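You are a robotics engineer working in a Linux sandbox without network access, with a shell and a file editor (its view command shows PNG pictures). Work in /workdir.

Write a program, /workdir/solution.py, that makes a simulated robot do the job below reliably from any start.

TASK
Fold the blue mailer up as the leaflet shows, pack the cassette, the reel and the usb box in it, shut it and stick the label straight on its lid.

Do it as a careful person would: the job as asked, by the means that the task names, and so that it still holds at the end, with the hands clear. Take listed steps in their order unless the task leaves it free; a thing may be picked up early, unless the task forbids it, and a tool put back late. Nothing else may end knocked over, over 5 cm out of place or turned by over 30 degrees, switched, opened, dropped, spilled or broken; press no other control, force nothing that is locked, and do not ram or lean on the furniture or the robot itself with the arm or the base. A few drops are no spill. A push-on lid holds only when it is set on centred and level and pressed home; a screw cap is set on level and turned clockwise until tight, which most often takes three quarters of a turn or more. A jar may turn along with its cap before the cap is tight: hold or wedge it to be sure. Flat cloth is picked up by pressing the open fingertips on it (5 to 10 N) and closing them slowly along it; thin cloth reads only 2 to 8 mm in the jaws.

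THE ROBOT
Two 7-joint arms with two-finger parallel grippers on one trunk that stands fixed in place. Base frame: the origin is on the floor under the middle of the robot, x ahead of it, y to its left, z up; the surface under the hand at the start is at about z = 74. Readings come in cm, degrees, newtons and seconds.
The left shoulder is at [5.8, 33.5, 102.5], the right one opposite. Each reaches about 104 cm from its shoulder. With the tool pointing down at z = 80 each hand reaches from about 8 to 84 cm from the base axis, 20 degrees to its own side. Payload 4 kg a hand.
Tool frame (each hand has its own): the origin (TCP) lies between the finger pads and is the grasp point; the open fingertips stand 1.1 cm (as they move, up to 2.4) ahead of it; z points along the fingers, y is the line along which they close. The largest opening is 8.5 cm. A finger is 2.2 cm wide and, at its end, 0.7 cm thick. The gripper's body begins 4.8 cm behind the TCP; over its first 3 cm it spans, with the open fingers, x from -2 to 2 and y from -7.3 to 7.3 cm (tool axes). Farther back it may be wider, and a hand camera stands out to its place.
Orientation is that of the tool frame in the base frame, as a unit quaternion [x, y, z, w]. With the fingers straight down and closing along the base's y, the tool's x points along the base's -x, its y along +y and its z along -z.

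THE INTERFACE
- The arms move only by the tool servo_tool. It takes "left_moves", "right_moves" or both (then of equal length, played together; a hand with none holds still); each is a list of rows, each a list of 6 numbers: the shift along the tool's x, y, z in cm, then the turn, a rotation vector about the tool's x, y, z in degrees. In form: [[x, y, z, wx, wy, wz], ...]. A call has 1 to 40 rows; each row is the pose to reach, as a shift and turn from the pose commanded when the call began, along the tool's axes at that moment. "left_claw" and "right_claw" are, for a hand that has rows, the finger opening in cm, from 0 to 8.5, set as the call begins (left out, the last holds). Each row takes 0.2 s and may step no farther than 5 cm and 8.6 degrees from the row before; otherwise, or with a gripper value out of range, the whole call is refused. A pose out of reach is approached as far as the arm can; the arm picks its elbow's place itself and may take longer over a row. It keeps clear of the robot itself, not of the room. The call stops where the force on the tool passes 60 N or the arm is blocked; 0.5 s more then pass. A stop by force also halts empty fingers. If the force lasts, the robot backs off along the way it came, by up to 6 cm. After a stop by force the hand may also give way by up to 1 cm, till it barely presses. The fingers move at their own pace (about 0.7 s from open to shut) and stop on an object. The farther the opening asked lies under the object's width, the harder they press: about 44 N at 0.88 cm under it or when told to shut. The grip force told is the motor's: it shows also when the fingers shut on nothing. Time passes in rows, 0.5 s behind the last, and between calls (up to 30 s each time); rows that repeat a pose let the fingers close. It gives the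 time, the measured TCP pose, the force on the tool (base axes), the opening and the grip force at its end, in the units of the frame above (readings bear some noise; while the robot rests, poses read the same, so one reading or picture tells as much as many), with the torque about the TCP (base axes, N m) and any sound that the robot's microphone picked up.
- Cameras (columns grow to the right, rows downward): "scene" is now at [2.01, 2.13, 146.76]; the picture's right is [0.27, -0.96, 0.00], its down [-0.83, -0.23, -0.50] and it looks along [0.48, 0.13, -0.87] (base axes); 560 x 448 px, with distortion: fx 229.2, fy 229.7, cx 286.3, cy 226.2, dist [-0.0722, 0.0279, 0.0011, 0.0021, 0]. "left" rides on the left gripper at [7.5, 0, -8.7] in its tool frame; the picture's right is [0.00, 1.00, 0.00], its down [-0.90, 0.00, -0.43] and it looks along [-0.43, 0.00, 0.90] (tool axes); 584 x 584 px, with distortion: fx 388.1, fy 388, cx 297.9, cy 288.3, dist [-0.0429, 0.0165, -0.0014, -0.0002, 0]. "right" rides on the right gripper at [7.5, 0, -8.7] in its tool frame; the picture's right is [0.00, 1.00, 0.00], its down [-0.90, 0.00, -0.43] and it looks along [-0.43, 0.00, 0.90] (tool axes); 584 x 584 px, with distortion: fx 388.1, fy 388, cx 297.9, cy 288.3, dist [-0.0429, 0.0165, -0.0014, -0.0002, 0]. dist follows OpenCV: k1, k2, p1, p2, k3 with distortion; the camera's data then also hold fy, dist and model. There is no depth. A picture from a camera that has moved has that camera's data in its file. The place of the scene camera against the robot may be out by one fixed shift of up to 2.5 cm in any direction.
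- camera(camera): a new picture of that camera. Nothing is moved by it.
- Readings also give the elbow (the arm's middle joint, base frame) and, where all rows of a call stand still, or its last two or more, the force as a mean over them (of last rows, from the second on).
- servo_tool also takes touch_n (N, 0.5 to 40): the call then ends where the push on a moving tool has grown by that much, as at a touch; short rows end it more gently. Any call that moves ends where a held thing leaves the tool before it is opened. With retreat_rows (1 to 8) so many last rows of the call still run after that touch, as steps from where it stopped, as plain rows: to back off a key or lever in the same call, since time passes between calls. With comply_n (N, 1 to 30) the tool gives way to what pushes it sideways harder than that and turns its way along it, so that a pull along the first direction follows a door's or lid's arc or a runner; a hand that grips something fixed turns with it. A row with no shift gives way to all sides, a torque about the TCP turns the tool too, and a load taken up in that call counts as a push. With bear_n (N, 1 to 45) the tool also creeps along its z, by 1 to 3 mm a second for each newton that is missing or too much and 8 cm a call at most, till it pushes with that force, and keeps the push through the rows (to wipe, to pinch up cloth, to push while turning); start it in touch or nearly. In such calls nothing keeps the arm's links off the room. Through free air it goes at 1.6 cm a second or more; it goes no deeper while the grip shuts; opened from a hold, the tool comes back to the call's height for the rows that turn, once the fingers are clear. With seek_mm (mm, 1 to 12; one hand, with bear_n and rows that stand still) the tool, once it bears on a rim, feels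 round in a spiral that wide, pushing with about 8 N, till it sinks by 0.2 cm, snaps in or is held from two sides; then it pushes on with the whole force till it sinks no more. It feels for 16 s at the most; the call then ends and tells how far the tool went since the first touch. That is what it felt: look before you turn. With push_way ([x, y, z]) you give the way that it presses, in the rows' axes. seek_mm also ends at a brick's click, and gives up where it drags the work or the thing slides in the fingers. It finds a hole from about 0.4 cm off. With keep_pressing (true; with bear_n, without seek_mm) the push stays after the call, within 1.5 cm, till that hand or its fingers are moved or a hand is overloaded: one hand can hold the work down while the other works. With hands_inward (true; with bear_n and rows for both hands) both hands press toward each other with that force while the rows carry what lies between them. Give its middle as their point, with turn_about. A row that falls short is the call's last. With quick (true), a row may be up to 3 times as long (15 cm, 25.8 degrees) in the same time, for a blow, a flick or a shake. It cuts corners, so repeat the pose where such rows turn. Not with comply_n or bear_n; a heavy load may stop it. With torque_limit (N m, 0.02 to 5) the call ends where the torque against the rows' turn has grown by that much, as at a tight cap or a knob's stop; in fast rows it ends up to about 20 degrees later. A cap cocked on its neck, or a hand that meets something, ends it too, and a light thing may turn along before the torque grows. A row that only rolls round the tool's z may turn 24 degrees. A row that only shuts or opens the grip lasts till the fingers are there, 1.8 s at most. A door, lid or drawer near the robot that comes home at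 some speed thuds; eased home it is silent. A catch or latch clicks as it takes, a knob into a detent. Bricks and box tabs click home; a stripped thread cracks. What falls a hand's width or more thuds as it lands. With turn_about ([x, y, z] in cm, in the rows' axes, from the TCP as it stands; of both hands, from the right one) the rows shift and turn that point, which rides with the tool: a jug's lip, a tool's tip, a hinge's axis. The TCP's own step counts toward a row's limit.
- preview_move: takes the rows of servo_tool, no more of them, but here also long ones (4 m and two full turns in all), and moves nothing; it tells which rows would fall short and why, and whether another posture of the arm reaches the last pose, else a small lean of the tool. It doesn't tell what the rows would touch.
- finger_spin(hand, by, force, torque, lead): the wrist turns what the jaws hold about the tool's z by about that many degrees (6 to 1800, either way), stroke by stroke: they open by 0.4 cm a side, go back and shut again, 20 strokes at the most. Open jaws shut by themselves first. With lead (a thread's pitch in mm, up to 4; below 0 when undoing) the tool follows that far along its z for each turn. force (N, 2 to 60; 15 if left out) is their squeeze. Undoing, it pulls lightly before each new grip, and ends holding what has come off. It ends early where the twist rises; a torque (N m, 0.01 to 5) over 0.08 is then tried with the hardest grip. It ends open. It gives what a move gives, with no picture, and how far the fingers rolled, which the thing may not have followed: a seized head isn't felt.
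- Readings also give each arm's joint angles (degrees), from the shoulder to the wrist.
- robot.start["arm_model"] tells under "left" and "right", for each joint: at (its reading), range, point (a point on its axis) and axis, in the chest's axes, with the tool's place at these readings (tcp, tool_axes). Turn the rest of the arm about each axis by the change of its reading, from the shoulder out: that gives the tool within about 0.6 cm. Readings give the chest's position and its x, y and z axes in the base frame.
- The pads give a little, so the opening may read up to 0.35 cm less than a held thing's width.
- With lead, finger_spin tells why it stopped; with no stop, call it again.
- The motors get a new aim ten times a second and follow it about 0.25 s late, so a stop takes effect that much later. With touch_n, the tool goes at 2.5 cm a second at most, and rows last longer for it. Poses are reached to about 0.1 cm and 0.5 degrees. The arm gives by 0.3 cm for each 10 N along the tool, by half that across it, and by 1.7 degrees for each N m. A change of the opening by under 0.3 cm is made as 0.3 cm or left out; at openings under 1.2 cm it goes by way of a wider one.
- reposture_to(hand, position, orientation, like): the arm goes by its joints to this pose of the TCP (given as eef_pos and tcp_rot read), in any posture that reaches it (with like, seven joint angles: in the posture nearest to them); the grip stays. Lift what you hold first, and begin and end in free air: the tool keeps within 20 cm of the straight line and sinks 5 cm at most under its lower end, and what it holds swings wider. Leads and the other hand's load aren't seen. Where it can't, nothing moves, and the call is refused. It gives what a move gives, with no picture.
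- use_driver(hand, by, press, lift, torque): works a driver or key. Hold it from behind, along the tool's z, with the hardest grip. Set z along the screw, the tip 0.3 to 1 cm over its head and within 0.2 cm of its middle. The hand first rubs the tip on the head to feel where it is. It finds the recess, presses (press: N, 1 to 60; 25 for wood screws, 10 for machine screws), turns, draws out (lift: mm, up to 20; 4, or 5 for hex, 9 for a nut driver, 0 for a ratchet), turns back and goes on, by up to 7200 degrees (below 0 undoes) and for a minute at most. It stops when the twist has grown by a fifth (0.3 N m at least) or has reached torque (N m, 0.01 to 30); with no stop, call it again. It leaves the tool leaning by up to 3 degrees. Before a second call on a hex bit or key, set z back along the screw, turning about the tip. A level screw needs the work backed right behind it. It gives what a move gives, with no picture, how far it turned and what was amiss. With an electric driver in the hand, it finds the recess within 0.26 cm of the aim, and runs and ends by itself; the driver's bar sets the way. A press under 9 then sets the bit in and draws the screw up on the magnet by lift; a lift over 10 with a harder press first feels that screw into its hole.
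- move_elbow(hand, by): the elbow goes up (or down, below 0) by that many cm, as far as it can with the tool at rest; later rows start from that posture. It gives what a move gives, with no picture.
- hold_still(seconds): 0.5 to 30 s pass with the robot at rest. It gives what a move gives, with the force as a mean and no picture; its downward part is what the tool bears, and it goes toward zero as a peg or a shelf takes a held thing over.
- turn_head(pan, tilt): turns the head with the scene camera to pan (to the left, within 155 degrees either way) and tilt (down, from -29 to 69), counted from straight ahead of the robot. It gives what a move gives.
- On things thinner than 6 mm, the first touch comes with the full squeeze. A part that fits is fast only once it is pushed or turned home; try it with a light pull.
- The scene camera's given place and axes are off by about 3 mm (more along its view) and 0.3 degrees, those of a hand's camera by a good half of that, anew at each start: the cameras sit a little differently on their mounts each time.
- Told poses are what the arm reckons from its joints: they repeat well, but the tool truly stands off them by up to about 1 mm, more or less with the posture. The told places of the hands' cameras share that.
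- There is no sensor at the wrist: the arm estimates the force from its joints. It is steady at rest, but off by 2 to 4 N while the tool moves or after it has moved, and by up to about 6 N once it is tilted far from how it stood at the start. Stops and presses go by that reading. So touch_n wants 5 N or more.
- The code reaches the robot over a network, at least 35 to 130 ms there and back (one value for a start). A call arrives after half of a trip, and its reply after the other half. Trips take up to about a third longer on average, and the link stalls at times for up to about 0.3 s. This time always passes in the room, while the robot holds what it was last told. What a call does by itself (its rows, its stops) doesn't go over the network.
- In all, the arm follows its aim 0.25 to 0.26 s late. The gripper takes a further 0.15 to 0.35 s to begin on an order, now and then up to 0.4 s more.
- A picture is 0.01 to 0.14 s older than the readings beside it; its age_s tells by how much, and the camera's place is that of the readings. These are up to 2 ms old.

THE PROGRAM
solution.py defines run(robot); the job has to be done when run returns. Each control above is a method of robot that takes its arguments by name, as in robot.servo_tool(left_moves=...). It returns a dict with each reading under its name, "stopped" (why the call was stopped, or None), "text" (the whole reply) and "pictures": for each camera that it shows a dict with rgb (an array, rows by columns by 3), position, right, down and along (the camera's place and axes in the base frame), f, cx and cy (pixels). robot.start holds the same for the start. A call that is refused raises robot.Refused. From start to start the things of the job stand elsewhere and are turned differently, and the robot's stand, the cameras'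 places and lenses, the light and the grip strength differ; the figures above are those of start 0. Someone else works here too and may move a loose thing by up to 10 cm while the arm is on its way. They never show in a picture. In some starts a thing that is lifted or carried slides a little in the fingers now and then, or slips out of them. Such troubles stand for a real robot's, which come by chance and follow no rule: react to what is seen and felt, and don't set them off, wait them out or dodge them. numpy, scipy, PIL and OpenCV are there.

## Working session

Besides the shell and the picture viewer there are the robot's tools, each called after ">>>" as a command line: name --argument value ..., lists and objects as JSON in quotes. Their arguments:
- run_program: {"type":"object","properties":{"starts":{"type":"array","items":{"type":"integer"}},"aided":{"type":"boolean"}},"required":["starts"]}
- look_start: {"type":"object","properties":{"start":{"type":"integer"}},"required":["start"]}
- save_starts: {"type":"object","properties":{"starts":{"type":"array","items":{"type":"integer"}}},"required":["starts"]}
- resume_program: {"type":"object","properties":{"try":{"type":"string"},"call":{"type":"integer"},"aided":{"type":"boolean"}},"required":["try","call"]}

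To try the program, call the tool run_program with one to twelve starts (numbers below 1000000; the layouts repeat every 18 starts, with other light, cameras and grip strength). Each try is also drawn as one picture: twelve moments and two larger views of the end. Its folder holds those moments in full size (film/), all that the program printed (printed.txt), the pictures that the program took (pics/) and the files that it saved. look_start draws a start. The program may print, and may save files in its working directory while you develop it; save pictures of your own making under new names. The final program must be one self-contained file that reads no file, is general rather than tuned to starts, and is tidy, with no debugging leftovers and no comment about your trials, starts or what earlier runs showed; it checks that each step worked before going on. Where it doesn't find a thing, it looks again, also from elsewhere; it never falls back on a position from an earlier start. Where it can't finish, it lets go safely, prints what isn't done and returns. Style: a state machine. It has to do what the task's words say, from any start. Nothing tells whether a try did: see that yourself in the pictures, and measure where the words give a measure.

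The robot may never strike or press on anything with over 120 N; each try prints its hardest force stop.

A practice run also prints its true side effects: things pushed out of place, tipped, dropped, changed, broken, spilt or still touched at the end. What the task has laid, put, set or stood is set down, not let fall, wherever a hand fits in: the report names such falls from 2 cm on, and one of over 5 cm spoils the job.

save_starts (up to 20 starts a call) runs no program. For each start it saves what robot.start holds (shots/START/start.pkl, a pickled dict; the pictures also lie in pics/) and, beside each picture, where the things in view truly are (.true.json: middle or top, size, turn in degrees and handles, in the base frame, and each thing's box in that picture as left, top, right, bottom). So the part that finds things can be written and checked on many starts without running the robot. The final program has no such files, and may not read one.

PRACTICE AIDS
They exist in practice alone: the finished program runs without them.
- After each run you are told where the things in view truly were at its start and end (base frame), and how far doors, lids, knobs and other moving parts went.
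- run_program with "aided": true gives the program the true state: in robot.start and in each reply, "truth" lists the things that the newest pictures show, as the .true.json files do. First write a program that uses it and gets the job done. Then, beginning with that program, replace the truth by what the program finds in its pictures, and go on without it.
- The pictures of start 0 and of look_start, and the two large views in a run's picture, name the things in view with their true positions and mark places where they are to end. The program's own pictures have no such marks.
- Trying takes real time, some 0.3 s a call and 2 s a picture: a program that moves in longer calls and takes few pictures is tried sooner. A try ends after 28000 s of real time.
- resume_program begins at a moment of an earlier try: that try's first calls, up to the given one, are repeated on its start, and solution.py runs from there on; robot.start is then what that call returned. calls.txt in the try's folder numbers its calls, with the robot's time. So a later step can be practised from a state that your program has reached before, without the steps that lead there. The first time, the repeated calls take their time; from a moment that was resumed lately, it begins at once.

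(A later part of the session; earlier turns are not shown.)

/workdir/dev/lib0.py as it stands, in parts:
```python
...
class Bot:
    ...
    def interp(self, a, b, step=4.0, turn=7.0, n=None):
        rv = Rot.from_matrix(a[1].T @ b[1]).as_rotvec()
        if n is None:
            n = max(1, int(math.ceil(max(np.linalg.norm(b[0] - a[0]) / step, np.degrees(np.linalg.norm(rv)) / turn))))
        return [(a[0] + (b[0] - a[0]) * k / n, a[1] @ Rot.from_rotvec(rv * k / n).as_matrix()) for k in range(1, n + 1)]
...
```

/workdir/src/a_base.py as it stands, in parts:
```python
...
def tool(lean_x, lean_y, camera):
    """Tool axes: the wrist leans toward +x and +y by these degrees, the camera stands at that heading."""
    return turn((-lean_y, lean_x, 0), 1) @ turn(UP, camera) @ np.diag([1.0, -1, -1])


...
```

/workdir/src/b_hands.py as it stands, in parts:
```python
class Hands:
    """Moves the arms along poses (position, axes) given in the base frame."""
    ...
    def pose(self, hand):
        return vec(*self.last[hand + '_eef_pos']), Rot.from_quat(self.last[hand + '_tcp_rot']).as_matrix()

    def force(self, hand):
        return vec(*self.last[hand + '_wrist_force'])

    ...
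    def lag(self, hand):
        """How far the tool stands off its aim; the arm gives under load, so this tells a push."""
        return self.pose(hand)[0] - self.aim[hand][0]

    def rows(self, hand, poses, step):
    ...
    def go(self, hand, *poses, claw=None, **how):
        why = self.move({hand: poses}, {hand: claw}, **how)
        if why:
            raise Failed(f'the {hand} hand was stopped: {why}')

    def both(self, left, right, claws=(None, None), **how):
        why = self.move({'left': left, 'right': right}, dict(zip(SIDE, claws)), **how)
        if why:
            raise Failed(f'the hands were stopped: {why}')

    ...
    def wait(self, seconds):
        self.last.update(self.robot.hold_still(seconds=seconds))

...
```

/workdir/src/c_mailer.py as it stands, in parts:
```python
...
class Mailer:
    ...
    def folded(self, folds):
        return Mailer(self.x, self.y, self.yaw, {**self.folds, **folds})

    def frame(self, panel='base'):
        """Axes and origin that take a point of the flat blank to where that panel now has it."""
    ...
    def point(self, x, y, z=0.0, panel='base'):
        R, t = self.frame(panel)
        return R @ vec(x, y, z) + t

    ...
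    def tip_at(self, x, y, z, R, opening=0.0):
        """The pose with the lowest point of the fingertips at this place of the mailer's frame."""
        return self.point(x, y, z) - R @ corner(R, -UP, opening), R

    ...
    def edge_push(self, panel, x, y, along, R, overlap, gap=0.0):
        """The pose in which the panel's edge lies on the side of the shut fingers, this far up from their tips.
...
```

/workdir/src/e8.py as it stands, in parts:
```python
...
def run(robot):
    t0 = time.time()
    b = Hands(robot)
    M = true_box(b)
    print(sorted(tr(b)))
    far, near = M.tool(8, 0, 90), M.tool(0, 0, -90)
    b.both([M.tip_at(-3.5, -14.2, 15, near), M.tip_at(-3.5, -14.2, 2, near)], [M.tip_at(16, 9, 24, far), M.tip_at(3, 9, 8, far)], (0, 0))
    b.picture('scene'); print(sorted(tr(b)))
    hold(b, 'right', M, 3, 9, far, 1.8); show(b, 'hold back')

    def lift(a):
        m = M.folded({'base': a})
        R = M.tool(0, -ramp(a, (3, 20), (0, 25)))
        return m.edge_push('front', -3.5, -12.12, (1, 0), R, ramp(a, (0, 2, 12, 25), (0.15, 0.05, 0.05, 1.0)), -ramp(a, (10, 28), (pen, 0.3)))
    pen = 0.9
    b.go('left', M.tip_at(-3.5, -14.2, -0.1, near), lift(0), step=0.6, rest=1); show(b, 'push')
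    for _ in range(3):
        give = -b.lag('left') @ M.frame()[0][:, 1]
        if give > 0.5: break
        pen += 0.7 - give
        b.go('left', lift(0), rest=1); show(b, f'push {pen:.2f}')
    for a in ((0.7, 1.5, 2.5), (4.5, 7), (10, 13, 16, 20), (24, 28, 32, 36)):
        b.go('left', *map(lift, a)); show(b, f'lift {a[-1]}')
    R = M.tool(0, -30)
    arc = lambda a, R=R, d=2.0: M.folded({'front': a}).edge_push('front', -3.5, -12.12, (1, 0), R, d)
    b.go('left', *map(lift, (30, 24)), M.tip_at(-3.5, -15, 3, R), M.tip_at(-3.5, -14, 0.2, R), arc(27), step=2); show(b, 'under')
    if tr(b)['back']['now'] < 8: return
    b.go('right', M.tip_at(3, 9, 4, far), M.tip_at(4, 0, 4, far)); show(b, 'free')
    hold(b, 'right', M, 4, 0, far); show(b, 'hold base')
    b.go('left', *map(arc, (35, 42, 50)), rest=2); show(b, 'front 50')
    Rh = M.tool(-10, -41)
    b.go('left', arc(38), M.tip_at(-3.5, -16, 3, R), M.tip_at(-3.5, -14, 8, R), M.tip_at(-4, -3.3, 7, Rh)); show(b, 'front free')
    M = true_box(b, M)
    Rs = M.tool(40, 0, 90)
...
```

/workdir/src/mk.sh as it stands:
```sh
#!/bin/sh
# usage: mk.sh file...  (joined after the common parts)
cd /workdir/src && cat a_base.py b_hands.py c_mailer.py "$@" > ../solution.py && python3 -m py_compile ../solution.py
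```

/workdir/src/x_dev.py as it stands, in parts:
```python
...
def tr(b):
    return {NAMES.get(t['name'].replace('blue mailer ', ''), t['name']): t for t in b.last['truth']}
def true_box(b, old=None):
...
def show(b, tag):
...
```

```bash
cd /workdir/src && cat > e9.py <<'EOF'


def ramp(x, xs, ys):
    return float(np.interp(x, xs, ys))


def hold(b, h, M, x, y, R, depth=1.3):
    b.go(h, M.tip_at(x, y, 1.0, R), M.tip_at(x, y, 0.3, R), M.tip_at(x, y, 0.3 - depth / 2, R), M.tip_at(x, y, 0.3 - depth, R), rest=1)


def run(robot):
    t0 = time.time()
    b = Hands(robot)
    M = true_box(b)
    far, near = M.tool(8, 0, 90), M.tool(0, 0, -90)
    b.both([M.tip_at(-3.5, -14.2, 15, near), M.tip_at(-3.5, -14.2, 2, near)], [M.tip_at(16, 9, 24, far), M.tip_at(3, 9, 8, far)], (0, 0))
    hold(b, 'right', M, 3, 9, far, 2.0); show(b, 'hold back')
    def info(tag):
        T = tr(b)
        print(f"  {b.last['time_s']:.1f} {tag} back {T['back']['now']} front {T['front']['now']} tipz {b.pose('left')[0][2] - 74 - 2.39:.2f} lag {np.round(b.lag('left'), 2)} F {b.force('left')}")
    def attempt(rows, dwell, lean=0):
        M = true_box(b); M.folds['back'] = M.folds['front'] = 0
        pen = 0.9
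        def lift(a):
            m = M.folded({'base': a})
            return m.edge_push('front', -3.5, -12.12, (1, 0), M.tool(0, lean * a), ramp(a, (0, 2), (0.2, 0.05)), -pen)
        b.go('left', M.tip_at(-3.5, -14.2, 2, near))
        b.go('left', M.tip_at(-3.5, -13.8, -0.2, near), lift(0), step=0.7, rest=1); info('push')
        give = -b.lag('left') @ M.frame()[0][:, 1]
        if give < 0.5:
            pen += 0.7 - give
            b.go('left', lift(0), rest=1); info(f'push {pen:.2f}')
        b.go('left', *map(lift, rows)); info(f'lift {rows[-1]}')
        for _ in range(dwell):
            b.wait(0.5); info('wait')
        b.go('left', M.tip_at(-3.5, -15, 6, near)); info('off')
        return tr(b)['back']['now'] > 3
    attempt((2, 5), 8)
    attempt((3, 8, 14, 20, 26), 3) or attempt((3, 8, 14, 20, 26), 3, 1.0)
    print('real', time.time() - t0)
EOF
./mk.sh x_dev.py e9.py
```

```text
(no output)
```

>>> run_program --starts '[9,27,45]' --aided true

```text
start 9: the program ran to its end; ended at 32 s after 22 calls; force stops 0; side effects: tm mailer back is still touched; picture: runs/016_start9/film.png
truly, at the start (base frame, cm): blue mailer middle [54.5, 2.5, 74.1], turned -79.0 degrees; cassette middle [50.2, -31.6, 74.8], turned -97.0 degrees; blue mailer inside top [54.9, 2.6, 74.3], turned -79.0 degrees; reel middle [59.3, -26.7, 74.8], turned -89.0 degrees; usb box middle [71.5, -25.0, 74.8], turned 121.0 degrees; label middle [44.3, 35.6, 81.5], turned -83.0 degrees; blue mailer left outer wall middle [52.1, 14.9, 74.1], turned to -0.0 degrees (shut 90.0, open 0.0); blue mailer left wall top middle [51.3, 18.4, 74.1], turned to 0.0 degrees (shut 90.0, open 0.0); blue mailer left back ear middle [60.9, 15.5, 74.1], turned to 0.0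 degrees (shut 90.0, open 0.0); blue mailer left inner wall middle [50.7, 21.8, 74.1], turned to 0.0 degrees (shut 90.0, open 0.0); blue mailer left front ear middle [43.7, 12.1, 74.1], turned to -0.0 degrees (shut 90.0, open 0.0); blue mailer back wall middle [63.3, 4.3, 74.1], turned to -0.0 degrees (shut 90.0, open 0.0); blue mailer front wall middle [45.8, 0.8, 74.1], turned to 0.0 degrees (shut 90.0, open 0.0); blue mailer left lid wing middle [69.8, 16.4, 74.1], turned to 0.0 degrees (shut 90.0, open 0.0); label feeder middle [48.0, 36.1, 77.7], turned -83.0 degrees; blue mailer lid middle [71.8, 6.0, 74.1], turned to -0.0 degrees (shut 90.0, open 0.0)
truly, at the end (base frame, cm): blue mailer middle [55.3, 3.0, 74.5], turned -80.0 degrees; cassette middle [50.2, -31.6, 74.8], turned -97.0 degrees; blue mailer inside top [55.7, 3.1, 74.7], turned -80.0 degrees; reel middle [59.3, -26.7, 74.8], turned -89.0 degrees; usb box middle [71.5, -25.0, 74.8], turned 121.0 degrees; label middle [44.3, 35.6, 81.5], turned -83.0 degrees; blue mailer back wall middle [64.1, 4.5, 74.1], turned to 3.8 degrees (shut 90.0, open 0.0); blue mailer right back ear middle [65.9, -6.9, 74.2], turned to 0.1 degrees (shut 90.0, open 0.0); blue mailer lid middle [72.7, 5.9, 74.2], turned to 0.2 degrees (shut 90.0, open 0.0); blue mailer front wall middle [46.6, 1.5, 75.1], turned to 0.3 degrees (shut 90.0, open 0.0); blue mailer right lid wing middle [74.5, -4.5, 74.2], turned to 0.1 degrees (shut 90.0, open 0.0); blue mailer left front ear middle [44.8, 12.9, 75.1], turned to -0.0 degrees (shut 90.0, open 0.0); blue mailer right outer wall middle [57.4, -9.4, 74.6], turned to 0.7 degrees (shut 90.0, open 0.0); blue mailer left back ear middle [62.0, 15.8, 74.2], turned to 0.0 degrees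 (shut 90.0, open 0.0); blue mailer left lid wing middle [70.9, 16.4, 74.2], turned to 0.1 degrees (shut 90.0, open 0.0); blue mailer right wall top middle [58.0, -13.0, 74.6], turned to -0.0 degrees (shut 90.0, open 0.0)
truly, parts that move: blue mailer left outer wall turns from 90 (shut) to 0 (open) degrees: -0 at the start, -0 to -0 on the way, -0 at the end; blue mailer left wall top turns from 90 (shut) to 0 (open) degrees: 0 at the start, 0 to 0 on the way, 0 at the end; blue mailer left back ear turns from 90 (shut) to 0 (open) degrees: 0 at the start, 0 to 0 on the way, 0 at the end; blue mailer left inner wall turns from 90 (shut) to 0 (open) degrees: 0 at the start, 0 to 0 on the way, 0 at the end; blue mailer left front ear turns from 90 (shut) to 0 (open) degrees: -0 at the start, -0 to -0 on the way, -0 at the end; blue mailer back wall turns from 90 (shut) to 0 (open) degrees: -0 at the start, -0 to 23.5 on the way, 3.8 at the end; blue mailer front wall turns from 90 (shut) to 0 (open) degrees: 0 at the start, 0 to 7.1 on the way, 0.3 at the end; blue mailer left lid wing turns from 90 (shut) to 0 (open) degrees: 0 at the start, 0 to 0.1 on the way, 0.1 at the end
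9 hold back:  | 54.7,2.6,-78.7 t0 | lF[0,0,-2]e[-1,0,1] rF[-8,-7,26]e[2,1,18] 
  11.9 push back 0.0 front -0.0 tipz 0.00 lag [-0.6  -0.15  0.2 ] F [-9.6 -2.1  5.6]
  12.9 lift 5 back 4.0 front 1.3 tipz 1.38 lag [-0.44  0.07 -0.12] F [-5.5 -0.6 -1.7]
  13.9 wait back 4.0 front 1.3 tipz 1.39 lag [-0.43  0.07 -0.11] F [-5.5 -0.7 -1.7]
  15.0 wait back 4.0 front 1.3 tipz 1.39 lag [-0.43  0.07 -0.11] F [-5.5 -0.6 -1.7]
  16.1 wait back 4.0 front 1.3 tipz 1.39 lag [-0.43  0.07 -0.11] F [-5.5 -0.7 -1.6]
  17.1 wait back 4.0 front 1.3 tipz 1.39 lag [-0.43  0.07 -0.11] F [-5.5 -0.7 -1.6]
  18.2 wait back 4.0 front 1.3 tipz 1.39 lag [-0.43  0.07 -0.11] F [-5.5 -0.6 -1.6]
  19.3 wait back 4.0 front 1.3 tipz 1.39 lag [-0.43  0.07 -0.11] F [-5.4 -0.6 -1.6]
  20.3 wait back 4.0 front 1.3 tipz 1.39 lag [-0.43  0.07 -0.11] F [-5.4 -0.7 -1.7]
  21.4 wait back 4.0 front 1.3 tipz 1.39 lag [-0.43  0.07 -0.11] F [-5.4 -0.7 -1.6]
  22.5 off back 0.0 front 1.1 tipz 6.00 lag [-0.02  0.01 -0.  ] F [ 0.2  0.7 -2.1]
  25.7 push back 0.0 front 1.1 tipz -0.01 lag [-0.76 -0.21  0.19] F [-13.3  -1.9   6.9]
  27.3 lift 26 back 23.3 front 7.1 tipz 7.69 lag [-0.48  0.06 -0.07] F [-6.7  0.7 -0.7]
  28.3 wait back 23.3 front 7.1 tipz 7.69 lag [-0.47  0.05 -0.07] F [-6.5  0.7 -0.7]
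  29.4 wait back 23.3 front 7.1 tipz 7.70 lag [-0.46  0.04 -0.06] F [-6.5  0.7 -0.7]
  30.5 wait back 23.5 front 7.1 tipz 7.70 lag [-0.43 -0.02 -0.06] F [-6.1  0.2 -0.6]
  31.6 off back 3.8 front 0.3 tipz 6.04 lag [-0.09  0.02  0.04] F [ 0.5 -0.8 -2.1]
real 56.415396213531494

start 27: the program ran to its end; ended at 31 s after 22 calls; force stops 0; side effects: tm mailer back is still touched; picture: runs/016_start27/film.png
truly, at the start (base frame, cm): blue mailer middle [54.5, 2.5, 74.1], turned -79.0 degrees; cassette middle [50.2, -31.7, 74.8], turned -97.0 degrees; blue mailer inside top [54.9, 2.6, 74.3], turned -79.0 degrees; reel middle [59.3, -26.7, 74.8], turned -89.0 degrees; usb box middle [71.5, -25.0, 74.8], turned 121.0 degrees; label middle [44.3, 35.6, 81.5], turned -83.0 degrees; blue mailer left outer wall middle [52.1, 14.8, 74.1], turned to -0.0 degrees (shut 90.0, open 0.0); blue mailer left wall top middle [51.4, 18.4, 74.1], turned to 0.0 degrees (shut 90.0, open 0.0); blue mailer left inner wall middle [50.7, 21.8, 74.1], turned to 0.0 degrees (shut 90.0, open 0.0); blue mailer left back ear middle [60.9, 15.5, 74.1], turned to 0.0 degrees (shut 90.0, open 0.0); blue mailer left front ear middle [43.7, 12.0, 74.1], turned to -0.0 degrees (shut 90.0, open 0.0); label feeder middle [48.1, 36.1, 77.7], turned -83.0 degrees; blue mailer right inner wall middle [58.4, -16.8, 74.1], turned to 0.0 degrees (shut 90.0, open 0.0); blue mailer right front ear middle [48.2, -10.5, 74.1], turned to -0.0 degrees (shut 90.0, open 0.0); blue mailer back wall middle [63.3, 4.2, 74.1], turned to -0.0 degrees (shut 90.0, open 0.0); blue mailer front wall middle [45.8, 0.7, 74.1], turned to 0.0 degrees (shut 90.0, open 0.0)
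truly, at the end (base frame, cm): blue mailer middle [55.4, 2.9, 74.5], turned -80.0 degrees; cassette middle [50.2, -31.7, 74.8], turned -97.0 degrees; blue mailer inside top [55.8, 3.0, 74.6], turned -80.0 degrees; reel middle [59.3, -26.7, 74.8], turned -89.0 degrees; usb box middle [71.5, -25.0, 74.8], turned 121.0 degrees; label middle [44.3, 35.6, 81.5], turned -83.0 degrees; blue mailer back wall middle [64.2, 4.5, 74.1], turned to 3.8 degrees (shut 90.0, open 0.0); blue mailer right back ear middle [66.0, -6.9, 74.2], turned to 0.1 degrees (shut 90.0, open 0.0); blue mailer lid middle [72.8, 5.9, 74.2], turned to 0.2 degrees (shut 90.0, open 0.0); blue mailer front wall middle [46.7, 1.4, 75.1], turned to 0.3 degrees (shut 90.0, open 0.0); blue mailer right lid wing middle [74.6, -4.5, 74.2], turned to 0.1 degrees (shut 90.0, open 0.0); blue mailer left front ear middle [44.8, 12.8, 75.1], turned to -0.0 degrees (shut 90.0, open 0.0); blue mailer right outer wall middle [57.6, -9.5, 74.6], turned to 0.7 degrees (shut 90.0, open 0.0); blue mailer left back ear middle [62.1, 15.8, 74.2], turned to 0.0 degrees (shut 90.0, open 0.0); blue mailer left lid wing middle [71.0, 16.4, 74.2], turned to 0.0 degrees (shut 90.0, open 0.0); blue mailer right wall top middle [58.2, -13.0, 74.6], turned to -0.0 degrees (shut 90.0, open 0.0)
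truly, parts that move: blue mailer left outer wall turns from 90 (shut) to 0 (open) degrees: -0 at the start, -0 to -0 on the way, -0 at the end; blue mailer left wall top turns from 90 (shut) to 0 (open) degrees: 0 at the start, 0 to 0 on the way, 0 at the end; blue mailer left inner wall turns from 90 (shut) to 0 (open) degrees: 0 at the start, 0 to 0 on the way, 0 at the end; blue mailer left back ear turns from 90 (shut) to 0 (open) degrees: 0 at the start, 0 to 0 on the way, 0 at the end; blue mailer left front ear turns from 90 (shut) to 0 (open) degrees: -0 at the start, -0 to -0 on the way, -0 at the end; blue mailer right inner wall turns from 90 (shut) to 0 (open) degrees: 0 at the start, 0 to 0 on the way, 0 at the end; blue mailer right front ear turns from 90 (shut) to 0 (open) degrees: -0 at the start, -0 to -0 on the way, 0 at the end; blue mailer back wall turns from 90 (shut) to 0 (open) degrees: -0 at the start, -0 to 23.2 on the way, 3.8 at the end
9 hold back:  | 54.7,2.6,-78.7 t0 | lF[3,2,0]e[0,0,1] rF[-5,-6,25]e[2,1,19] 
  11.9 push back -0.0 front -0.0 tipz -0.06 lag [-0.62 -0.14  0.14] F [-9.3  2.4  7.2]
  12.8 lift 5 back 4.1 front 1.3 tipz 1.37 lag [-0.47  0.   -0.13] F [-5.2  1.9 -0.2]
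  13.9 wait back 4.2 front 1.3 tipz 1.37 lag [-0.47  0.   -0.13] F [-5.2  1.8  0. ]
  15.0 wait back 4.2 front 1.3 tipz 1.37 lag [-0.46  0.   -0.13] F [-5.1  1.8 -0.1]
  16.0 wait back 4.2 front 1.3 tipz 1.37 lag [-0.46  0.   -0.13] F [-5.1  1.8  0.1]
  17.1 wait back 4.2 front 1.3 tipz 1.37 lag [-0.46  0.   -0.13] F [-5.1  2.   0.1]
  18.2 wait back 4.2 front 1.3 tipz 1.37 lag [-0.46  0.   -0.13] F [-5.3  1.9 -0.1]
  19.3 wait back 4.2 front 1.3 tipz 1.37 lag [-0.46  0.   -0.13] F [-5.   1.9  0. ]
  20.3 wait back 4.2 front 1.3 tipz 1.37 lag [-0.46  0.   -0.13] F [-5.1  1.9  0. ]
  21.4 wait back 4.2 front 1.4 tipz 1.37 lag [-0.46  0.   -0.13] F [-5.1  1.9  0. ]
  22.5 off back 0.0 front 1.1 tipz 6.03 lag [-0.05  0.02  0.03] F [0.2 1.8 0.6]
  25.7 push back -0.0 front 1.1 tipz -0.04 lag [-0.86 -0.2   0.16] F [-14.3   0.4   8.3]
  27.2 lift 26 back 23.1 front 8.0 tipz 7.69 lag [-0.52 -0.04 -0.07] F [-6.2  2.3  2.2]
  28.3 wait back 23.2 front 8.0 tipz 7.70 lag [-0.51 -0.03 -0.06] F [-6.1  2.4  2.5]
  29.4 wait back 23.2 front 8.0 tipz 7.70 lag [-0.51 -0.03 -0.06] F [-6.1  2.3  2.3]
  30.4 wait back 23.2 front 8.0 tipz 7.71 lag [-0.5  -0.03 -0.05] F [-6.1  2.3  2.5]
  31.4 off back 3.8 front 0.3 tipz 5.99 lag [-0.02  0.05 -0.01] F [-1.2  1.2  0.2]
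real 59.23152256011963

start 45: the program ran to its end; ended at 31 s after 22 calls; force stops 0; side effects: tm mailer back is still touched; picture: runs/016_start45/film.png
truly, at the start (base frame, cm): blue mailer middle [54.5, 2.5, 74.1], turned -79.0 degrees; cassette middle [50.2, -31.6, 74.8], turned -97.0 degrees; blue mailer inside top [54.9, 2.6, 74.3], turned -79.0 degrees; reel middle [59.3, -26.7, 74.8], turned -89.0 degrees; usb box middle [71.5, -25.0, 74.8], turned 121.0 degrees; label middle [44.3, 35.6, 81.5], turned -83.0 degrees; blue mailer left wall top middle [51.3, 18.4, 74.1], turned to 0.0 degrees (shut 90.0, open 0.0); blue mailer left outer wall middle [52.1, 14.9, 74.1], turned to -0.0 degrees (shut 90.0, open 0.0); blue mailer left inner wall middle [50.7, 21.8, 74.1], turned to 0.0 degrees (shut 90.0, open 0.0); blue mailer left front ear middle [43.7, 12.1, 74.1], turned to -0.0 degrees (shut 90.0, open 0.0); blue mailer left back ear middle [60.9, 15.5, 74.1], turned to 0.0 degrees (shut 90.0, open 0.0); blue mailer right inner wall middle [58.4, -16.8, 74.1], turned to 0.0 degrees (shut 90.0, open 0.0); label feeder middle [48.0, 36.1, 77.7], turned -83.0 degrees; blue mailer right front ear middle [48.2, -10.5, 74.1], turned to -0.0 degrees (shut 90.0, open 0.0); blue mailer right wall top middle [57.7, -13.4, 74.1], turned to 0.0 degrees (shut 90.0, open 0.0); blue mailer right outer wall middle [57.0, -9.8, 74.1], turned to -0.0 degrees (shut 90.0, open 0.0)
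truly, at the end (base frame, cm): blue mailer middle [55.3, 3.0, 74.5], turned -80.0 degrees; cassette middle [50.2, -31.6, 74.8], turned -97.0 degrees; blue mailer inside top [55.7, 3.1, 74.6], turned -80.0 degrees; reel middle [59.3, -26.7, 74.8], turned -89.0 degrees; usb box middle [71.5, -25.0, 74.8], turned 121.0 degrees; label middle [44.3, 35.6, 81.5], turned -83.0 degrees; blue mailer back wall middle [64.1, 4.5, 74.1], turned to 3.8 degrees (shut 90.0, open 0.0); blue mailer right back ear middle [65.9, -6.8, 74.2], turned to 0.1 degrees (shut 90.0, open 0.0); blue mailer lid middle [72.7, 6.0, 74.2], turned to 0.2 degrees (shut 90.0, open 0.0); blue mailer front wall middle [46.6, 1.5, 75.1], turned to 0.3 degrees (shut 90.0, open 0.0); blue mailer right lid wing middle [74.5, -4.4, 74.2], turned to 0.1 degrees (shut 90.0, open 0.0); blue mailer left front ear middle [44.8, 12.8, 75.1], turned to 0.0 degrees (shut 90.0, open 0.0); blue mailer right outer wall middle [57.5, -9.4, 74.6], turned to 0.7 degrees (shut 90.0, open 0.0); blue mailer left back ear middle [62.0, 15.8, 74.2], turned to 0.0 degrees (shut 90.0, open 0.0); blue mailer left lid wing middle [70.9, 16.4, 74.2], turned to 0.1 degrees (shut 90.0, open 0.0); blue mailer right wall top middle [58.1, -12.9, 74.6], turned to -0.0 degrees (shut 90.0, open 0.0)
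truly, parts that move: blue mailer left wall top turns from 90 (shut) to 0 (open) degrees: 0 at the start, 0 to 0 on the way, 0 at the end; blue mailer left outer wall turns from 90 (shut) to 0 (open) degrees: -0 at the start, -0 to -0 on the way, -0 at the end; blue mailer left inner wall turns from 90 (shut) to 0 (open) degrees: 0 at the start, 0 to 0 on the way, 0 at the end; blue mailer left front ear turns from 90 (shut) to 0 (open) degrees: -0 at the start, -0 to -0 on the way, 0 at the end; blue mailer left back ear turns from 90 (shut) to 0 (open) degrees: 0 at the start, 0 to 0 on the way, 0 at the end; blue mailer right inner wall turns from 90 (shut) to 0 (open) degrees: 0 at the start, 0 to 0 on the way, 0 at the end; blue mailer right front ear turns from 90 (shut) to 0 (open) degrees: -0 at the start, -0 to -0 on the way, 0 at the end; blue mailer right wall top turns from 90 (shut) to 0 (open) degrees: 0 at the start, 0 to 0 on the way, -0 at the end
9 hold back:  | 54.7,2.6,-78.7 t0 | lF[1,0,1]e[0,0,1] rF[-7,-6,24]e[2,1,18] 
  11.9 push back -0.0 front -0.0 tipz 0.01 lag [-0.55 -0.19  0.21] F [-7.7 -2.4  6.6]
  12.9 lift 5 back 3.9 front 1.2 tipz 1.36 lag [-0.44  0.02 -0.14] F [-5.5  0.9 -0.2]
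  13.9 wait back 4.0 front 1.2 tipz 1.38 lag [-0.44  0.02 -0.12] F [-5.5  0.8 -0.3]
  15.0 wait back 4.0 front 1.2 tipz 1.38 lag [-0.44  0.02 -0.12] F [-5.4  0.8 -0.4]
  16.0 wait back 4.0 front 1.2 tipz 1.38 lag [-0.44  0.02 -0.12] F [-5.3  0.9 -0.4]
  17.1 wait back 4.0 front 1.2 tipz 1.38 lag [-0.44  0.02 -0.12] F [-5.4  0.9 -0.3]
  18.1 wait back 4.0 front 1.2 tipz 1.38 lag [-0.44  0.02 -0.12] F [-5.4  0.8 -0.3]
  19.1 wait back 4.0 front 1.2 tipz 1.38 lag [-0.44  0.02 -0.12] F [-5.4  0.9 -0.3]
  20.2 wait back 4.0 front 1.2 tipz 1.38 lag [-0.44  0.02 -0.12] F [-5.4  0.9 -0.4]
  21.3 wait back 4.0 front 1.2 tipz 1.38 lag [-0.44  0.02 -0.12] F [-5.3  0.8 -0.3]
  22.2 off back 0.0 front 1.1 tipz 6.04 lag [-0.05 -0.    0.04] F [ 0.6  0.7 -0.4]
  25.3 push back 0.0 front 1.0 tipz 0.01 lag [-0.67 -0.17  0.21] F [-12.3  -0.6   6.6]
  26.9 lift 26 back 23.2 front 7.1 tipz 7.72 lag [-0.46  0.01 -0.04] F [-6.5  1.8  0.5]
  27.9 wait back 23.3 front 7.1 tipz 7.73 lag [-0.46  0.01 -0.03] F [-6.5  1.8  0.2]
  29.0 wait back 23.3 front 7.1 tipz 7.74 lag [-0.45  0.01 -0.02] F [-6.5  1.8  0.3]
  30.0 wait back 23.3 front 7.1 tipz 7.74 lag [-0.45  0.01 -0.02] F [-6.6  1.8  0.3]
  31.1 off back 3.8 front 0.3 tipz 6.06 lag [-0.06  0.03  0.06] F [2.  0.3 1.3]
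real 58.6998872756958
```

```bash
cd /workdir/src && python3 - <<'EOF'
s=open('e8.py').read()
a=s.index("    def lift(a):"); b=s.index("    R = M.tool(0, -30)")
s=s[:a]+'''    def lift(a):
        m = M.folded({'base': a})
        return m.edge_push('front', -3.5, -12.12, (1, 0), near, ramp(a, (0, 2, 22, 34), (0.2, 0.05, 0.05, 1.0)), -ramp(a, (22, 34), (pen, 0.6)))
    M = true_box(b)
    pen = 0.9
    b.go('left', M.tip_at(-3.5, -13.8, -0.2, near), lift(0), step=0.7, rest=1); show(b, 'push')
    b.go('left', *map(lift, (3, 8, 14, 20, 26))); show(b, 'lift 26')
    b.go('left', *map(lift, (31, 36, 42)), rest=2); show(b, 'lift 42')
    M = true_box(b); M.folds['back'] = M.folds['front'] = 0
'''+s[b:]
s=s.replace("b.go('left', *map(lift, (30, 24)), M.tip_at(-3.5, -15, 3, R)","b.go('left', M.tip_at(-3.5, -12, 8, near), M.tip_at(-3.5, -15, 4, R)")
s=s.replace("    print(sorted(tr(b)))\n","").replace("; print(sorted(tr(b)))","")
open('e8.py','w').write(s)
EOF
./mk.sh x_dev.py e8.py
```

```text
(no output)
```

>>> run_program --starts '[9]' --aided true

```text
start 9: the program ran to its end; ended at 17 s after 8 calls; force stops 0; side effects: tm mailer front is still touched; tm mailer back is still touched; picture: runs/017_start9/film.png
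truly, at the start (base frame, cm): blue mailer middle [54.5, 2.5, 74.1], turned -79.0 degrees; cassette middle [50.2, -31.6, 74.8], turned -97.0 degrees; blue mailer inside top [54.9, 2.6, 74.3], turned -79.0 degrees; reel middle [59.3, -26.7, 74.8], turned -89.0 degrees; usb box middle [71.5, -25.0, 74.8], turned 121.0 degrees; label middle [44.3, 35.6, 81.5], turned -83.0 degrees; blue mailer left outer wall middle [52.1, 14.9, 74.1], turned to -0.0 degrees (shut 90.0, open 0.0); blue mailer left wall top middle [51.3, 18.4, 74.1], turned to 0.0 degrees (shut 90.0, open 0.0); blue mailer left back ear middle [60.9, 15.5, 74.1], turned to 0.0 degrees (shut 90.0, open 0.0); blue mailer left inner wall middle [50.7, 21.8, 74.1], turned to 0.0 degrees (shut 90.0, open 0.0); blue mailer left front ear middle [43.7, 12.1, 74.1], turned to -0.0 degrees (shut 90.0, open 0.0); blue mailer back wall middle [63.3, 4.3, 74.1], turned to -0.0 degrees (shut 90.0, open 0.0); blue mailer front wall middle [45.8, 0.8, 74.1], turned to 0.0 degrees (shut 90.0, open 0.0); blue mailer left lid wing middle [69.8, 16.4, 74.1], turned to 0.0 degrees (shut 90.0, open 0.0); label feeder middle [48.0, 36.1, 77.7], turned -83.0 degrees; blue mailer lid middle [71.8, 6.0, 74.1], turned to -0.0 degrees (shut 90.0, open 0.0)
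truly, at the end (base frame, cm): blue mailer middle [55.0, 2.8, 74.2], turned -79.0 degrees; cassette middle [50.2, -31.6, 74.8], turned -97.0 degrees; blue mailer inside top [55.4, 2.9, 74.3], turned -79.0 degrees; reel middle [59.3, -26.7, 74.8], turned -89.0 degrees; usb box middle [71.5, -25.0, 74.8], turned 121.0 degrees; label middle [44.3, 35.6, 81.5], turned -83.0 degrees; blue mailer back wall middle [63.8, 4.4, 74.1], turned to 0.1 degrees (shut 90.0, open 0.0); blue mailer front wall middle [46.3, 1.1, 74.2], turned to -0.4 degrees (shut 90.0, open 0.0); blue mailer right back ear middle [65.8, -6.9, 74.2], turned to 0.1 degrees (shut 90.0, open 0.0); blue mailer left front ear middle [44.3, 12.5, 74.2], turned to -0.0 degrees (shut 90.0, open 0.0); blue mailer lid middle [72.4, 6.1, 74.2], turned to 0.2 degrees (shut 90.0, open 0.0); blue mailer right lid wing middle [74.3, -4.4, 74.2], turned to 0.1 degrees (shut 90.0, open 0.0); blue mailer right outer wall middle [57.4, -9.6, 74.2], turned to 0.0 degrees (shut 90.0, open 0.0); blue mailer left back ear middle [61.5, 15.7, 74.2], turned to 0.0 degrees (shut 90.0, open 0.0); blue mailer right front ear middle [48.5, -10.1, 74.2], turned to -0.0 degrees (shut 90.0, open 0.0); blue mailer left outer wall middle [52.7, 15.2, 74.2], turned to 0.0 degrees (shut 90.0, open 0.0)
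truly, parts that move: blue mailer left outer wall turns from 90 (shut) to 0 (open) degrees: -0 at the start, -0 to -0 on the way, 0 at the end; blue mailer left wall top turns from 90 (shut) to 0 (open) degrees: 0 at the start, 0 to 0 on the way, 0 at the end; blue mailer left back ear turns from 90 (shut) to 0 (open) degrees: 0 at the start, 0 to 0 on the way, 0 at the end; blue mailer left inner wall turns from 90 (shut) to 0 (open) degrees: 0 at the start, 0 to 0 on the way, 0 at the end; blue mailer left front ear turns from 90 (shut) to 0 (open) degrees: -0 at the start, -0 to -0 on the way, -0 at the end; blue mailer back wall turns from 90 (shut) to 0 (open) degrees: -0 at the start, -0 to 0.9 on the way, 0.1 at the end; blue mailer front wall turns from 90 (shut) to 0 (open) degrees: 0 at the start, -0.4 to 0 on the way, -0.4 at the end; blue mailer left lid wing turns from 90 (shut) to 0 (open) degrees: 0 at the start, 0 to 0 on the way, 0 at the end
9 hold back:  | 54.6,2.6,-78.7 t0 | lF[0,0,-2]e[-1,1,0] rF[-7,-6,23]e[2,0,16] 
11 push:  | 55.0,2.7,-79.1 t0 | lF[-9,-1,4]e[-5,-1,2] rF[-2,-3,21]e[4,1,16] 
13 lift 26: back=1 | 55.0,2.8,-79.3 t1 | lF[0,-1,-1]e[0,1,0] rF[-1,-2,20]e[5,1,16] 
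14 lift 42: back=1 | 55.0,2.8,-79.3 t1 | lF[1,-2,-2]e[0,0,0] rF[-1,-2,20]e[5,1,16] 
17 under:  | 55.0,2.8,-79.4 t0 | lF[0,1,-1]e[-1,0,0] rF[-1,-2,20]e[5,1,16]
```

```bash
cd /workdir/src && python3 - <<'EOF'
s=open('e8.py').read()
s=s.replace("""    pen = 0.9
    b.go('left', M.tip_at(-3.5, -13.8, -0.2, near), lift(0), step=0.7, rest=1); show(b, 'push')
""","""    pen = 1.4
    b.go('left', M.tip_at(-3.5, -13.8, -0.2, near), lift(0), step=0.7, rest=1); show(b, 'push')
    for _ in range(2):
        give = -b.lag('left') @ M.frame()[0][:, 1]
        if give > 0.9: break
        pen += 1.15 - give
        b.go('left', lift(0), rest=1); show(b, f'push {pen:.2f}')
""")
s=s.replace("ramp(a, (22, 34), (pen, 0.6))","ramp(a, (22, 36), (pen, pen - 0.7))").replace("far, 1.8)","far, 2.0)")
s=s.replace("(3, 8, 14, 20, 26))); show(b, 'lift 26')","(3, 8, 14))); show(b, 'lift 14')\n    b.go('left', *map(lift, (20, 26))); show(b, 'lift 26')")
open('e8.py','w').write(s)
EOF
./mk.sh x_dev.py e8.py
```

```text
(no output)
```

>>> run_program --starts '[9]' --aided true

```text
start 9: the program ran to its end; ended at 19 s after 10 calls; force stops 0; side effects: tm mailer front is still touched; tm mailer back is still touched; picture: runs/018_start9/film.png
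truly, at the start (base frame, cm): blue mailer middle [54.5, 2.5, 74.1], turned -79.0 degrees; cassette middle [50.2, -31.6, 74.8], turned -97.0 degrees; blue mailer inside top [54.9, 2.6, 74.3], turned -79.0 degrees; reel middle [59.3, -26.7, 74.8], turned -89.0 degrees; usb box middle [71.5, -25.0, 74.8], turned 121.0 degrees; label middle [44.3, 35.6, 81.5], turned -83.0 degrees; blue mailer left outer wall middle [52.1, 14.9, 74.1], turned to -0.0 degrees (shut 90.0, open 0.0); blue mailer left wall top middle [51.3, 18.4, 74.1], turned to 0.0 degrees (shut 90.0, open 0.0); blue mailer left back ear middle [60.9, 15.5, 74.1], turned to 0.0 degrees (shut 90.0, open 0.0); blue mailer left inner wall middle [50.7, 21.8, 74.1], turned to 0.0 degrees (shut 90.0, open 0.0); blue mailer left front ear middle [43.7, 12.1, 74.1], turned to -0.0 degrees (shut 90.0, open 0.0); blue mailer back wall middle [63.3, 4.3, 74.1], turned to -0.0 degrees (shut 90.0, open 0.0); blue mailer front wall middle [45.8, 0.8, 74.1], turned to 0.0 degrees (shut 90.0, open 0.0); blue mailer left lid wing middle [69.8, 16.4, 74.1], turned to 0.0 degrees (shut 90.0, open 0.0); label feeder middle [48.0, 36.1, 77.7], turned -83.0 degrees; blue mailer lid middle [71.8, 6.0, 74.1], turned to -0.0 degrees (shut 90.0, open 0.0)
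truly, at the end (base frame, cm): blue mailer middle [55.6, 2.9, 74.2], turned -80.0 degrees; cassette middle [50.2, -31.6, 74.8], turned -97.0 degrees; blue mailer inside top [56.0, 3.0, 74.3], turned -80.0 degrees; reel middle [59.3, -26.7, 74.8], turned -89.0 degrees; usb box middle [71.5, -25.0, 74.8], turned 121.0 degrees; label middle [44.3, 35.6, 81.5], turned -83.0 degrees; blue mailer back wall middle [64.4, 4.5, 74.1], turned to 0.1 degrees (shut 90.0, open 0.0); blue mailer front wall middle [46.8, 1.4, 74.2], turned to -0.3 degrees (shut 90.0, open 0.0); blue mailer left front ear middle [45.0, 12.8, 74.2], turned to 0.0 degrees (shut 90.0, open 0.0); blue mailer right back ear middle [66.2, -6.9, 74.2], turned to 0.1 degrees (shut 90.0, open 0.0); blue mailer lid middle [73.0, 6.0, 74.2], turned to 0.2 degrees (shut 90.0, open 0.0); blue mailer right lid wing middle [74.8, -4.5, 74.2], turned to 0.1 degrees (shut 90.0, open 0.0); blue mailer right outer wall middle [57.7, -9.5, 74.2], turned to 0.5 degrees (shut 90.0, open 0.0); blue mailer left back ear middle [62.3, 15.8, 74.2], turned to 0.0 degrees (shut 90.0, open 0.0); blue mailer left outer wall middle [53.4, 15.4, 74.2], turned to 0.5 degrees (shut 90.0, open 0.0); blue mailer right front ear middle [48.9, -9.9, 74.2], turned to 0.0 degrees (shut 90.0, open 0.0)
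truly, parts that move: blue mailer left outer wall turns from 90 (shut) to 0 (open) degrees: -0 at the start, -0 to 0.5 on the way, 0.5 at the end; blue mailer left wall top turns from 90 (shut) to 0 (open) degrees: 0 at the start, 0 to 0 on the way, 0 at the end; blue mailer left back ear turns from 90 (shut) to 0 (open) degrees: 0 at the start, 0 to 0 on the way, 0 at the end; blue mailer left inner wall turns from 90 (shut) to 0 (open) degrees: 0 at the start, 0 to 0 on the way, 0 at the end; blue mailer left front ear turns from 90 (shut) to 0 (open) degrees: -0 at the start, -0 to -0 on the way, 0 at the end; blue mailer back wall turns from 90 (shut) to 0 (open) degrees: -0 at the start, -0 to 34.2 on the way, 0.1 at the end; blue mailer front wall turns from 90 (shut) to 0 (open) degrees: 0 at the start, -1.6 to 10.4 on the way, -0.3 at the end; blue mailer left lid wing turns from 90 (shut) to 0 (open) degrees: 0 at the start, 0 to 0.1 on the way, 0.1 at the end
9 hold back:  | 54.7,2.6,-78.7 t0 | lF[0,0,-2]e[-1,0,1] rF[-7,-5,26]e[2,1,18] 
11 push:  | 55.2,2.8,-79.0 t0 | lF[-13,0,6]e[-8,-2,2] rF[0,-1,22]e[6,2,18] 
12 push 1.70:  | 55.4,2.8,-79.0 t0 | lF[-16,-1,7]e[-10,-2,2] rF[2,0,21]e[7,2,18] 
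13 lift 14: back=11 front=6 RO=2 | 55.7,2.9,-79.9 t11 | lF[-11,1,0]e[-8,0,-1] rF[4,1,20]e[9,2,18] 
14 lift 26: back=21 front=10 RO=2 | 55.9,3.0,-79.8 t21 | lF[-11,1,0]e[-6,0,0] rF[4,1,21]e[9,2,19] 
16 lift 42: back=34 front=10 RO=3 | 56.6,3.1,-79.8 t34 | lF[-12,2,3]e[-6,-1,2] rF[5,2,20]e[9,2,19] 
19 under: front=-2 | 55.6,2.9,-80.2 t1 | lF[3,1,0]e[0,0,2] rF[4,1,22]e[9,2,18]
```

```bash
cd /workdir/src && python3 - <<'EOF'
s=open('e8.py').read()
s=s.replace("b.go('left', M.tip_at(-3.5, -12, 8, near), M.tip_at(-3.5, -15, 4, R)","b.go('left', M.tip_at(-3.5, -12, 12, near), M.tip_at(-3.5, -15, 11, near), M.tip_at(-3.5, -15, 4, R)")
s=s.replace("    M = true_box(b); M.folds['back'] = M.folds['front'] = 0\n","    M.x, M.y, _ = M.point(0, pen - 1.1)\n")
s=s.replace("pen = 1.4","pen = 1.5")
s=s.replace("show(b, 'lift 14')\n    b.go('left', *map(lift, (20, 26))); show(b, 'lift 26')\n    b.go('left', *map(lift, (31, 36, 42)), rest=2);","b.go('left', *map(lift, (20, 26, 31, 36, 42)), rest=4);")
open('e8.py','w').write(s)
EOF
./mk.sh x_dev.py e8.py
```

```text
(no output)
```

>>> run_program --starts '[9]' --aided true

```text
start 9: the program crashed; ended at 30 s after 13 calls; force stops 0; side effects: none; picture: runs/019_start9/film.png
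truly, at the start (base frame, cm): blue mailer middle [54.5, 2.5, 74.1], turned -79.0 degrees; cassette middle [50.2, -31.6, 74.8], turned -97.0 degrees; blue mailer inside top [54.9, 2.6, 74.3], turned -79.0 degrees; reel middle [59.3, -26.7, 74.8], turned -89.0 degrees; usb box middle [71.5, -25.0, 74.8], turned 121.0 degrees; label middle [44.3, 35.6, 81.5], turned -83.0 degrees; blue mailer left outer wall middle [52.1, 14.9, 74.1], turned to -0.0 degrees (shut 90.0, open 0.0); blue mailer left wall top middle [51.3, 18.4, 74.1], turned to 0.0 degrees (shut 90.0, open 0.0); blue mailer left back ear middle [60.9, 15.5, 74.1], turned to 0.0 degrees (shut 90.0, open 0.0); blue mailer left inner wall middle [50.7, 21.8, 74.1], turned to 0.0 degrees (shut 90.0, open 0.0); blue mailer left front ear middle [43.7, 12.1, 74.1], turned to -0.0 degrees (shut 90.0, open 0.0); blue mailer back wall middle [63.3, 4.3, 74.1], turned to -0.0 degrees (shut 90.0, open 0.0); blue mailer front wall middle [45.8, 0.8, 74.1], turned to 0.0 degrees (shut 90.0, open 0.0); blue mailer left lid wing middle [69.8, 16.4, 74.1], turned to 0.0 degrees (shut 90.0, open 0.0); label feeder middle [48.0, 36.1, 77.7], turned -83.0 degrees; blue mailer lid middle [71.8, 6.0, 74.1], turned to -0.0 degrees (shut 90.0, open 0.0)
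truly, at the end (base frame, cm): blue mailer middle [56.2, 3.0, 75.2], turned -83.0 degrees; cassette middle [50.2, -31.6, 74.8], turned -97.0 degrees; blue mailer inside top [56.7, 3.0, 75.3], turned -83.0 degrees; reel middle [59.3, -26.7, 74.8], turned -89.0 degrees; usb box middle [71.5, -25.0, 74.8], turned 121.0 degrees; label middle [44.3, 35.6, 81.5], turned -83.0 degrees; blue mailer front wall middle [47.8, 2.0, 77.5], turned to 14.3 degrees (shut 90.0, open 0.0); blue mailer left front ear middle [46.6, 13.4, 77.5], turned to 0.0 degrees (shut 90.0, open 0.0); blue mailer left outer wall middle [54.8, 15.5, 75.2], turned to 0.1 degrees (shut 90.0, open 0.0); blue mailer right lid wing middle [74.9, -5.5, 74.2], turned to 0.1 degrees (shut 90.0, open 0.0); blue mailer right front ear middle [49.2, -9.4, 77.5], turned to 0.0 degrees (shut 90.0, open 0.0); blue mailer left wall top middle [54.4, 19.1, 75.2], turned to 0.0 degrees (shut 90.0, open 0.0); blue mailer right back ear middle [66.2, -7.4, 74.2], turned to 0.1 degrees (shut 90.0, open 0.0); blue mailer back wall middle [65.0, 4.0, 74.2], turned to 10.4 degrees (shut 90.0, open 0.0); blue mailer lid middle [73.7, 5.0, 74.2], turned to -0.2 degrees (shut 90.0, open 0.0); blue mailer right outer wall middle [57.7, -9.5, 75.2], turned to 0.3 degrees (shut 90.0, open 0.0)
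truly, parts that move: blue mailer left outer wall turns from 90 (shut) to 0 (open) degrees: -0 at the start, -0 to 0.8 on the way, 0.1 at the end; blue mailer left wall top turns from 90 (shut) to 0 (open) degrees: 0 at the start, 0 to 0 on the way, 0 at the end; blue mailer left back ear turns from 90 (shut) to 0 (open) degrees: 0 at the start, 0 to 0 on the way, 0 at the end; blue mailer left inner wall turns from 90 (shut) to 0 (open) degrees: 0 at the start, 0 to 0 on the way, 0 at the end; blue mailer left front ear turns from 90 (shut) to 0 (open) degrees: -0 at the start, -0 to -0 on the way, 0 at the end; blue mailer back wall turns from 90 (shut) to 0 (open) degrees: -0 at the start, -0 to 34.4 on the way, 10.4 at the end; blue mailer front wall turns from 90 (shut) to 0 (open) degrees: 0 at the start, 0 to 36.1 on the way, 14.3 at the end; blue mailer left lid wing turns from 90 (shut) to 0 (open) degrees: 0 at the start, 0 to 0.1 on the way, 0.1 at the end
9 hold back:  | 54.7,2.6,-78.7 t0 | lF[0,0,-2]e[-1,0,1] rF[-7,-5,26]e[2,1,18] 
11 push:  | 55.3,2.8,-79.0 t0 | lF[-14,0,6]e[-9,-2,2] rF[1,-2,22]e[6,2,18] 
15 lift 42: back=34 front=9 RO=3 | 56.5,3.1,-79.7 t35 | lF[-8,0,4]e[-5,-1,1] rF[4,0,22]e[8,2,19] 
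18 under: back=10 RO=2 | 55.5,2.9,-80.0 t10 | lF[0,2,-2]e[0,0,0] rF[2,0,22]e[8,2,18] 
20 free: back=10 LO=1 RO=1 | 55.4,2.8,-79.8 t10 | lF[0,2,-3]e[0,0,0] rF[2,1,-1]e[0,0,-1] 
22 hold base: back=10 front=15 | 55.9,3.0,-82.0 t0 | lF[-3,2,-2]e[-1,0,-1] rF[-3,-2,19]e[3,2,11] 
23 front 50: back=10 front=36 | 56.3,3.1,-83.3 t0 | lF[-5,1,-3]e[-2,0,0] rF[0,-1,16]e[5,3,11] 
27 front free: back=10 front=14 | 56.3,3.1,-83.3 t0 | lF[0,2,-2]e[-1,0,0] rF[0,-1,17]e[5,3,11] 
Traceback (most recent call last):
  File "solution.py", line 311, in run
    b.go('right', M.tip_at(4, 0, 4, far), M.tip_at(10, 10, 12, far), M.tip_at(12, 25.5, 12, Rs))
    ~~~~^^^^^^^^^^^^^^^^^^^^^^^^^^^^^^^^^^^^^^^^^^^^^^^^^^^^^^^^^^^^^^^^^^^^^^^^^^^^^^^^^^^^^^^^
  File "solution.py", line 125, in go
    raise Failed(f'the {hand} hand was stopped: {why}')
<run_path>.Failed: the right hand was stopped: out of reach
```

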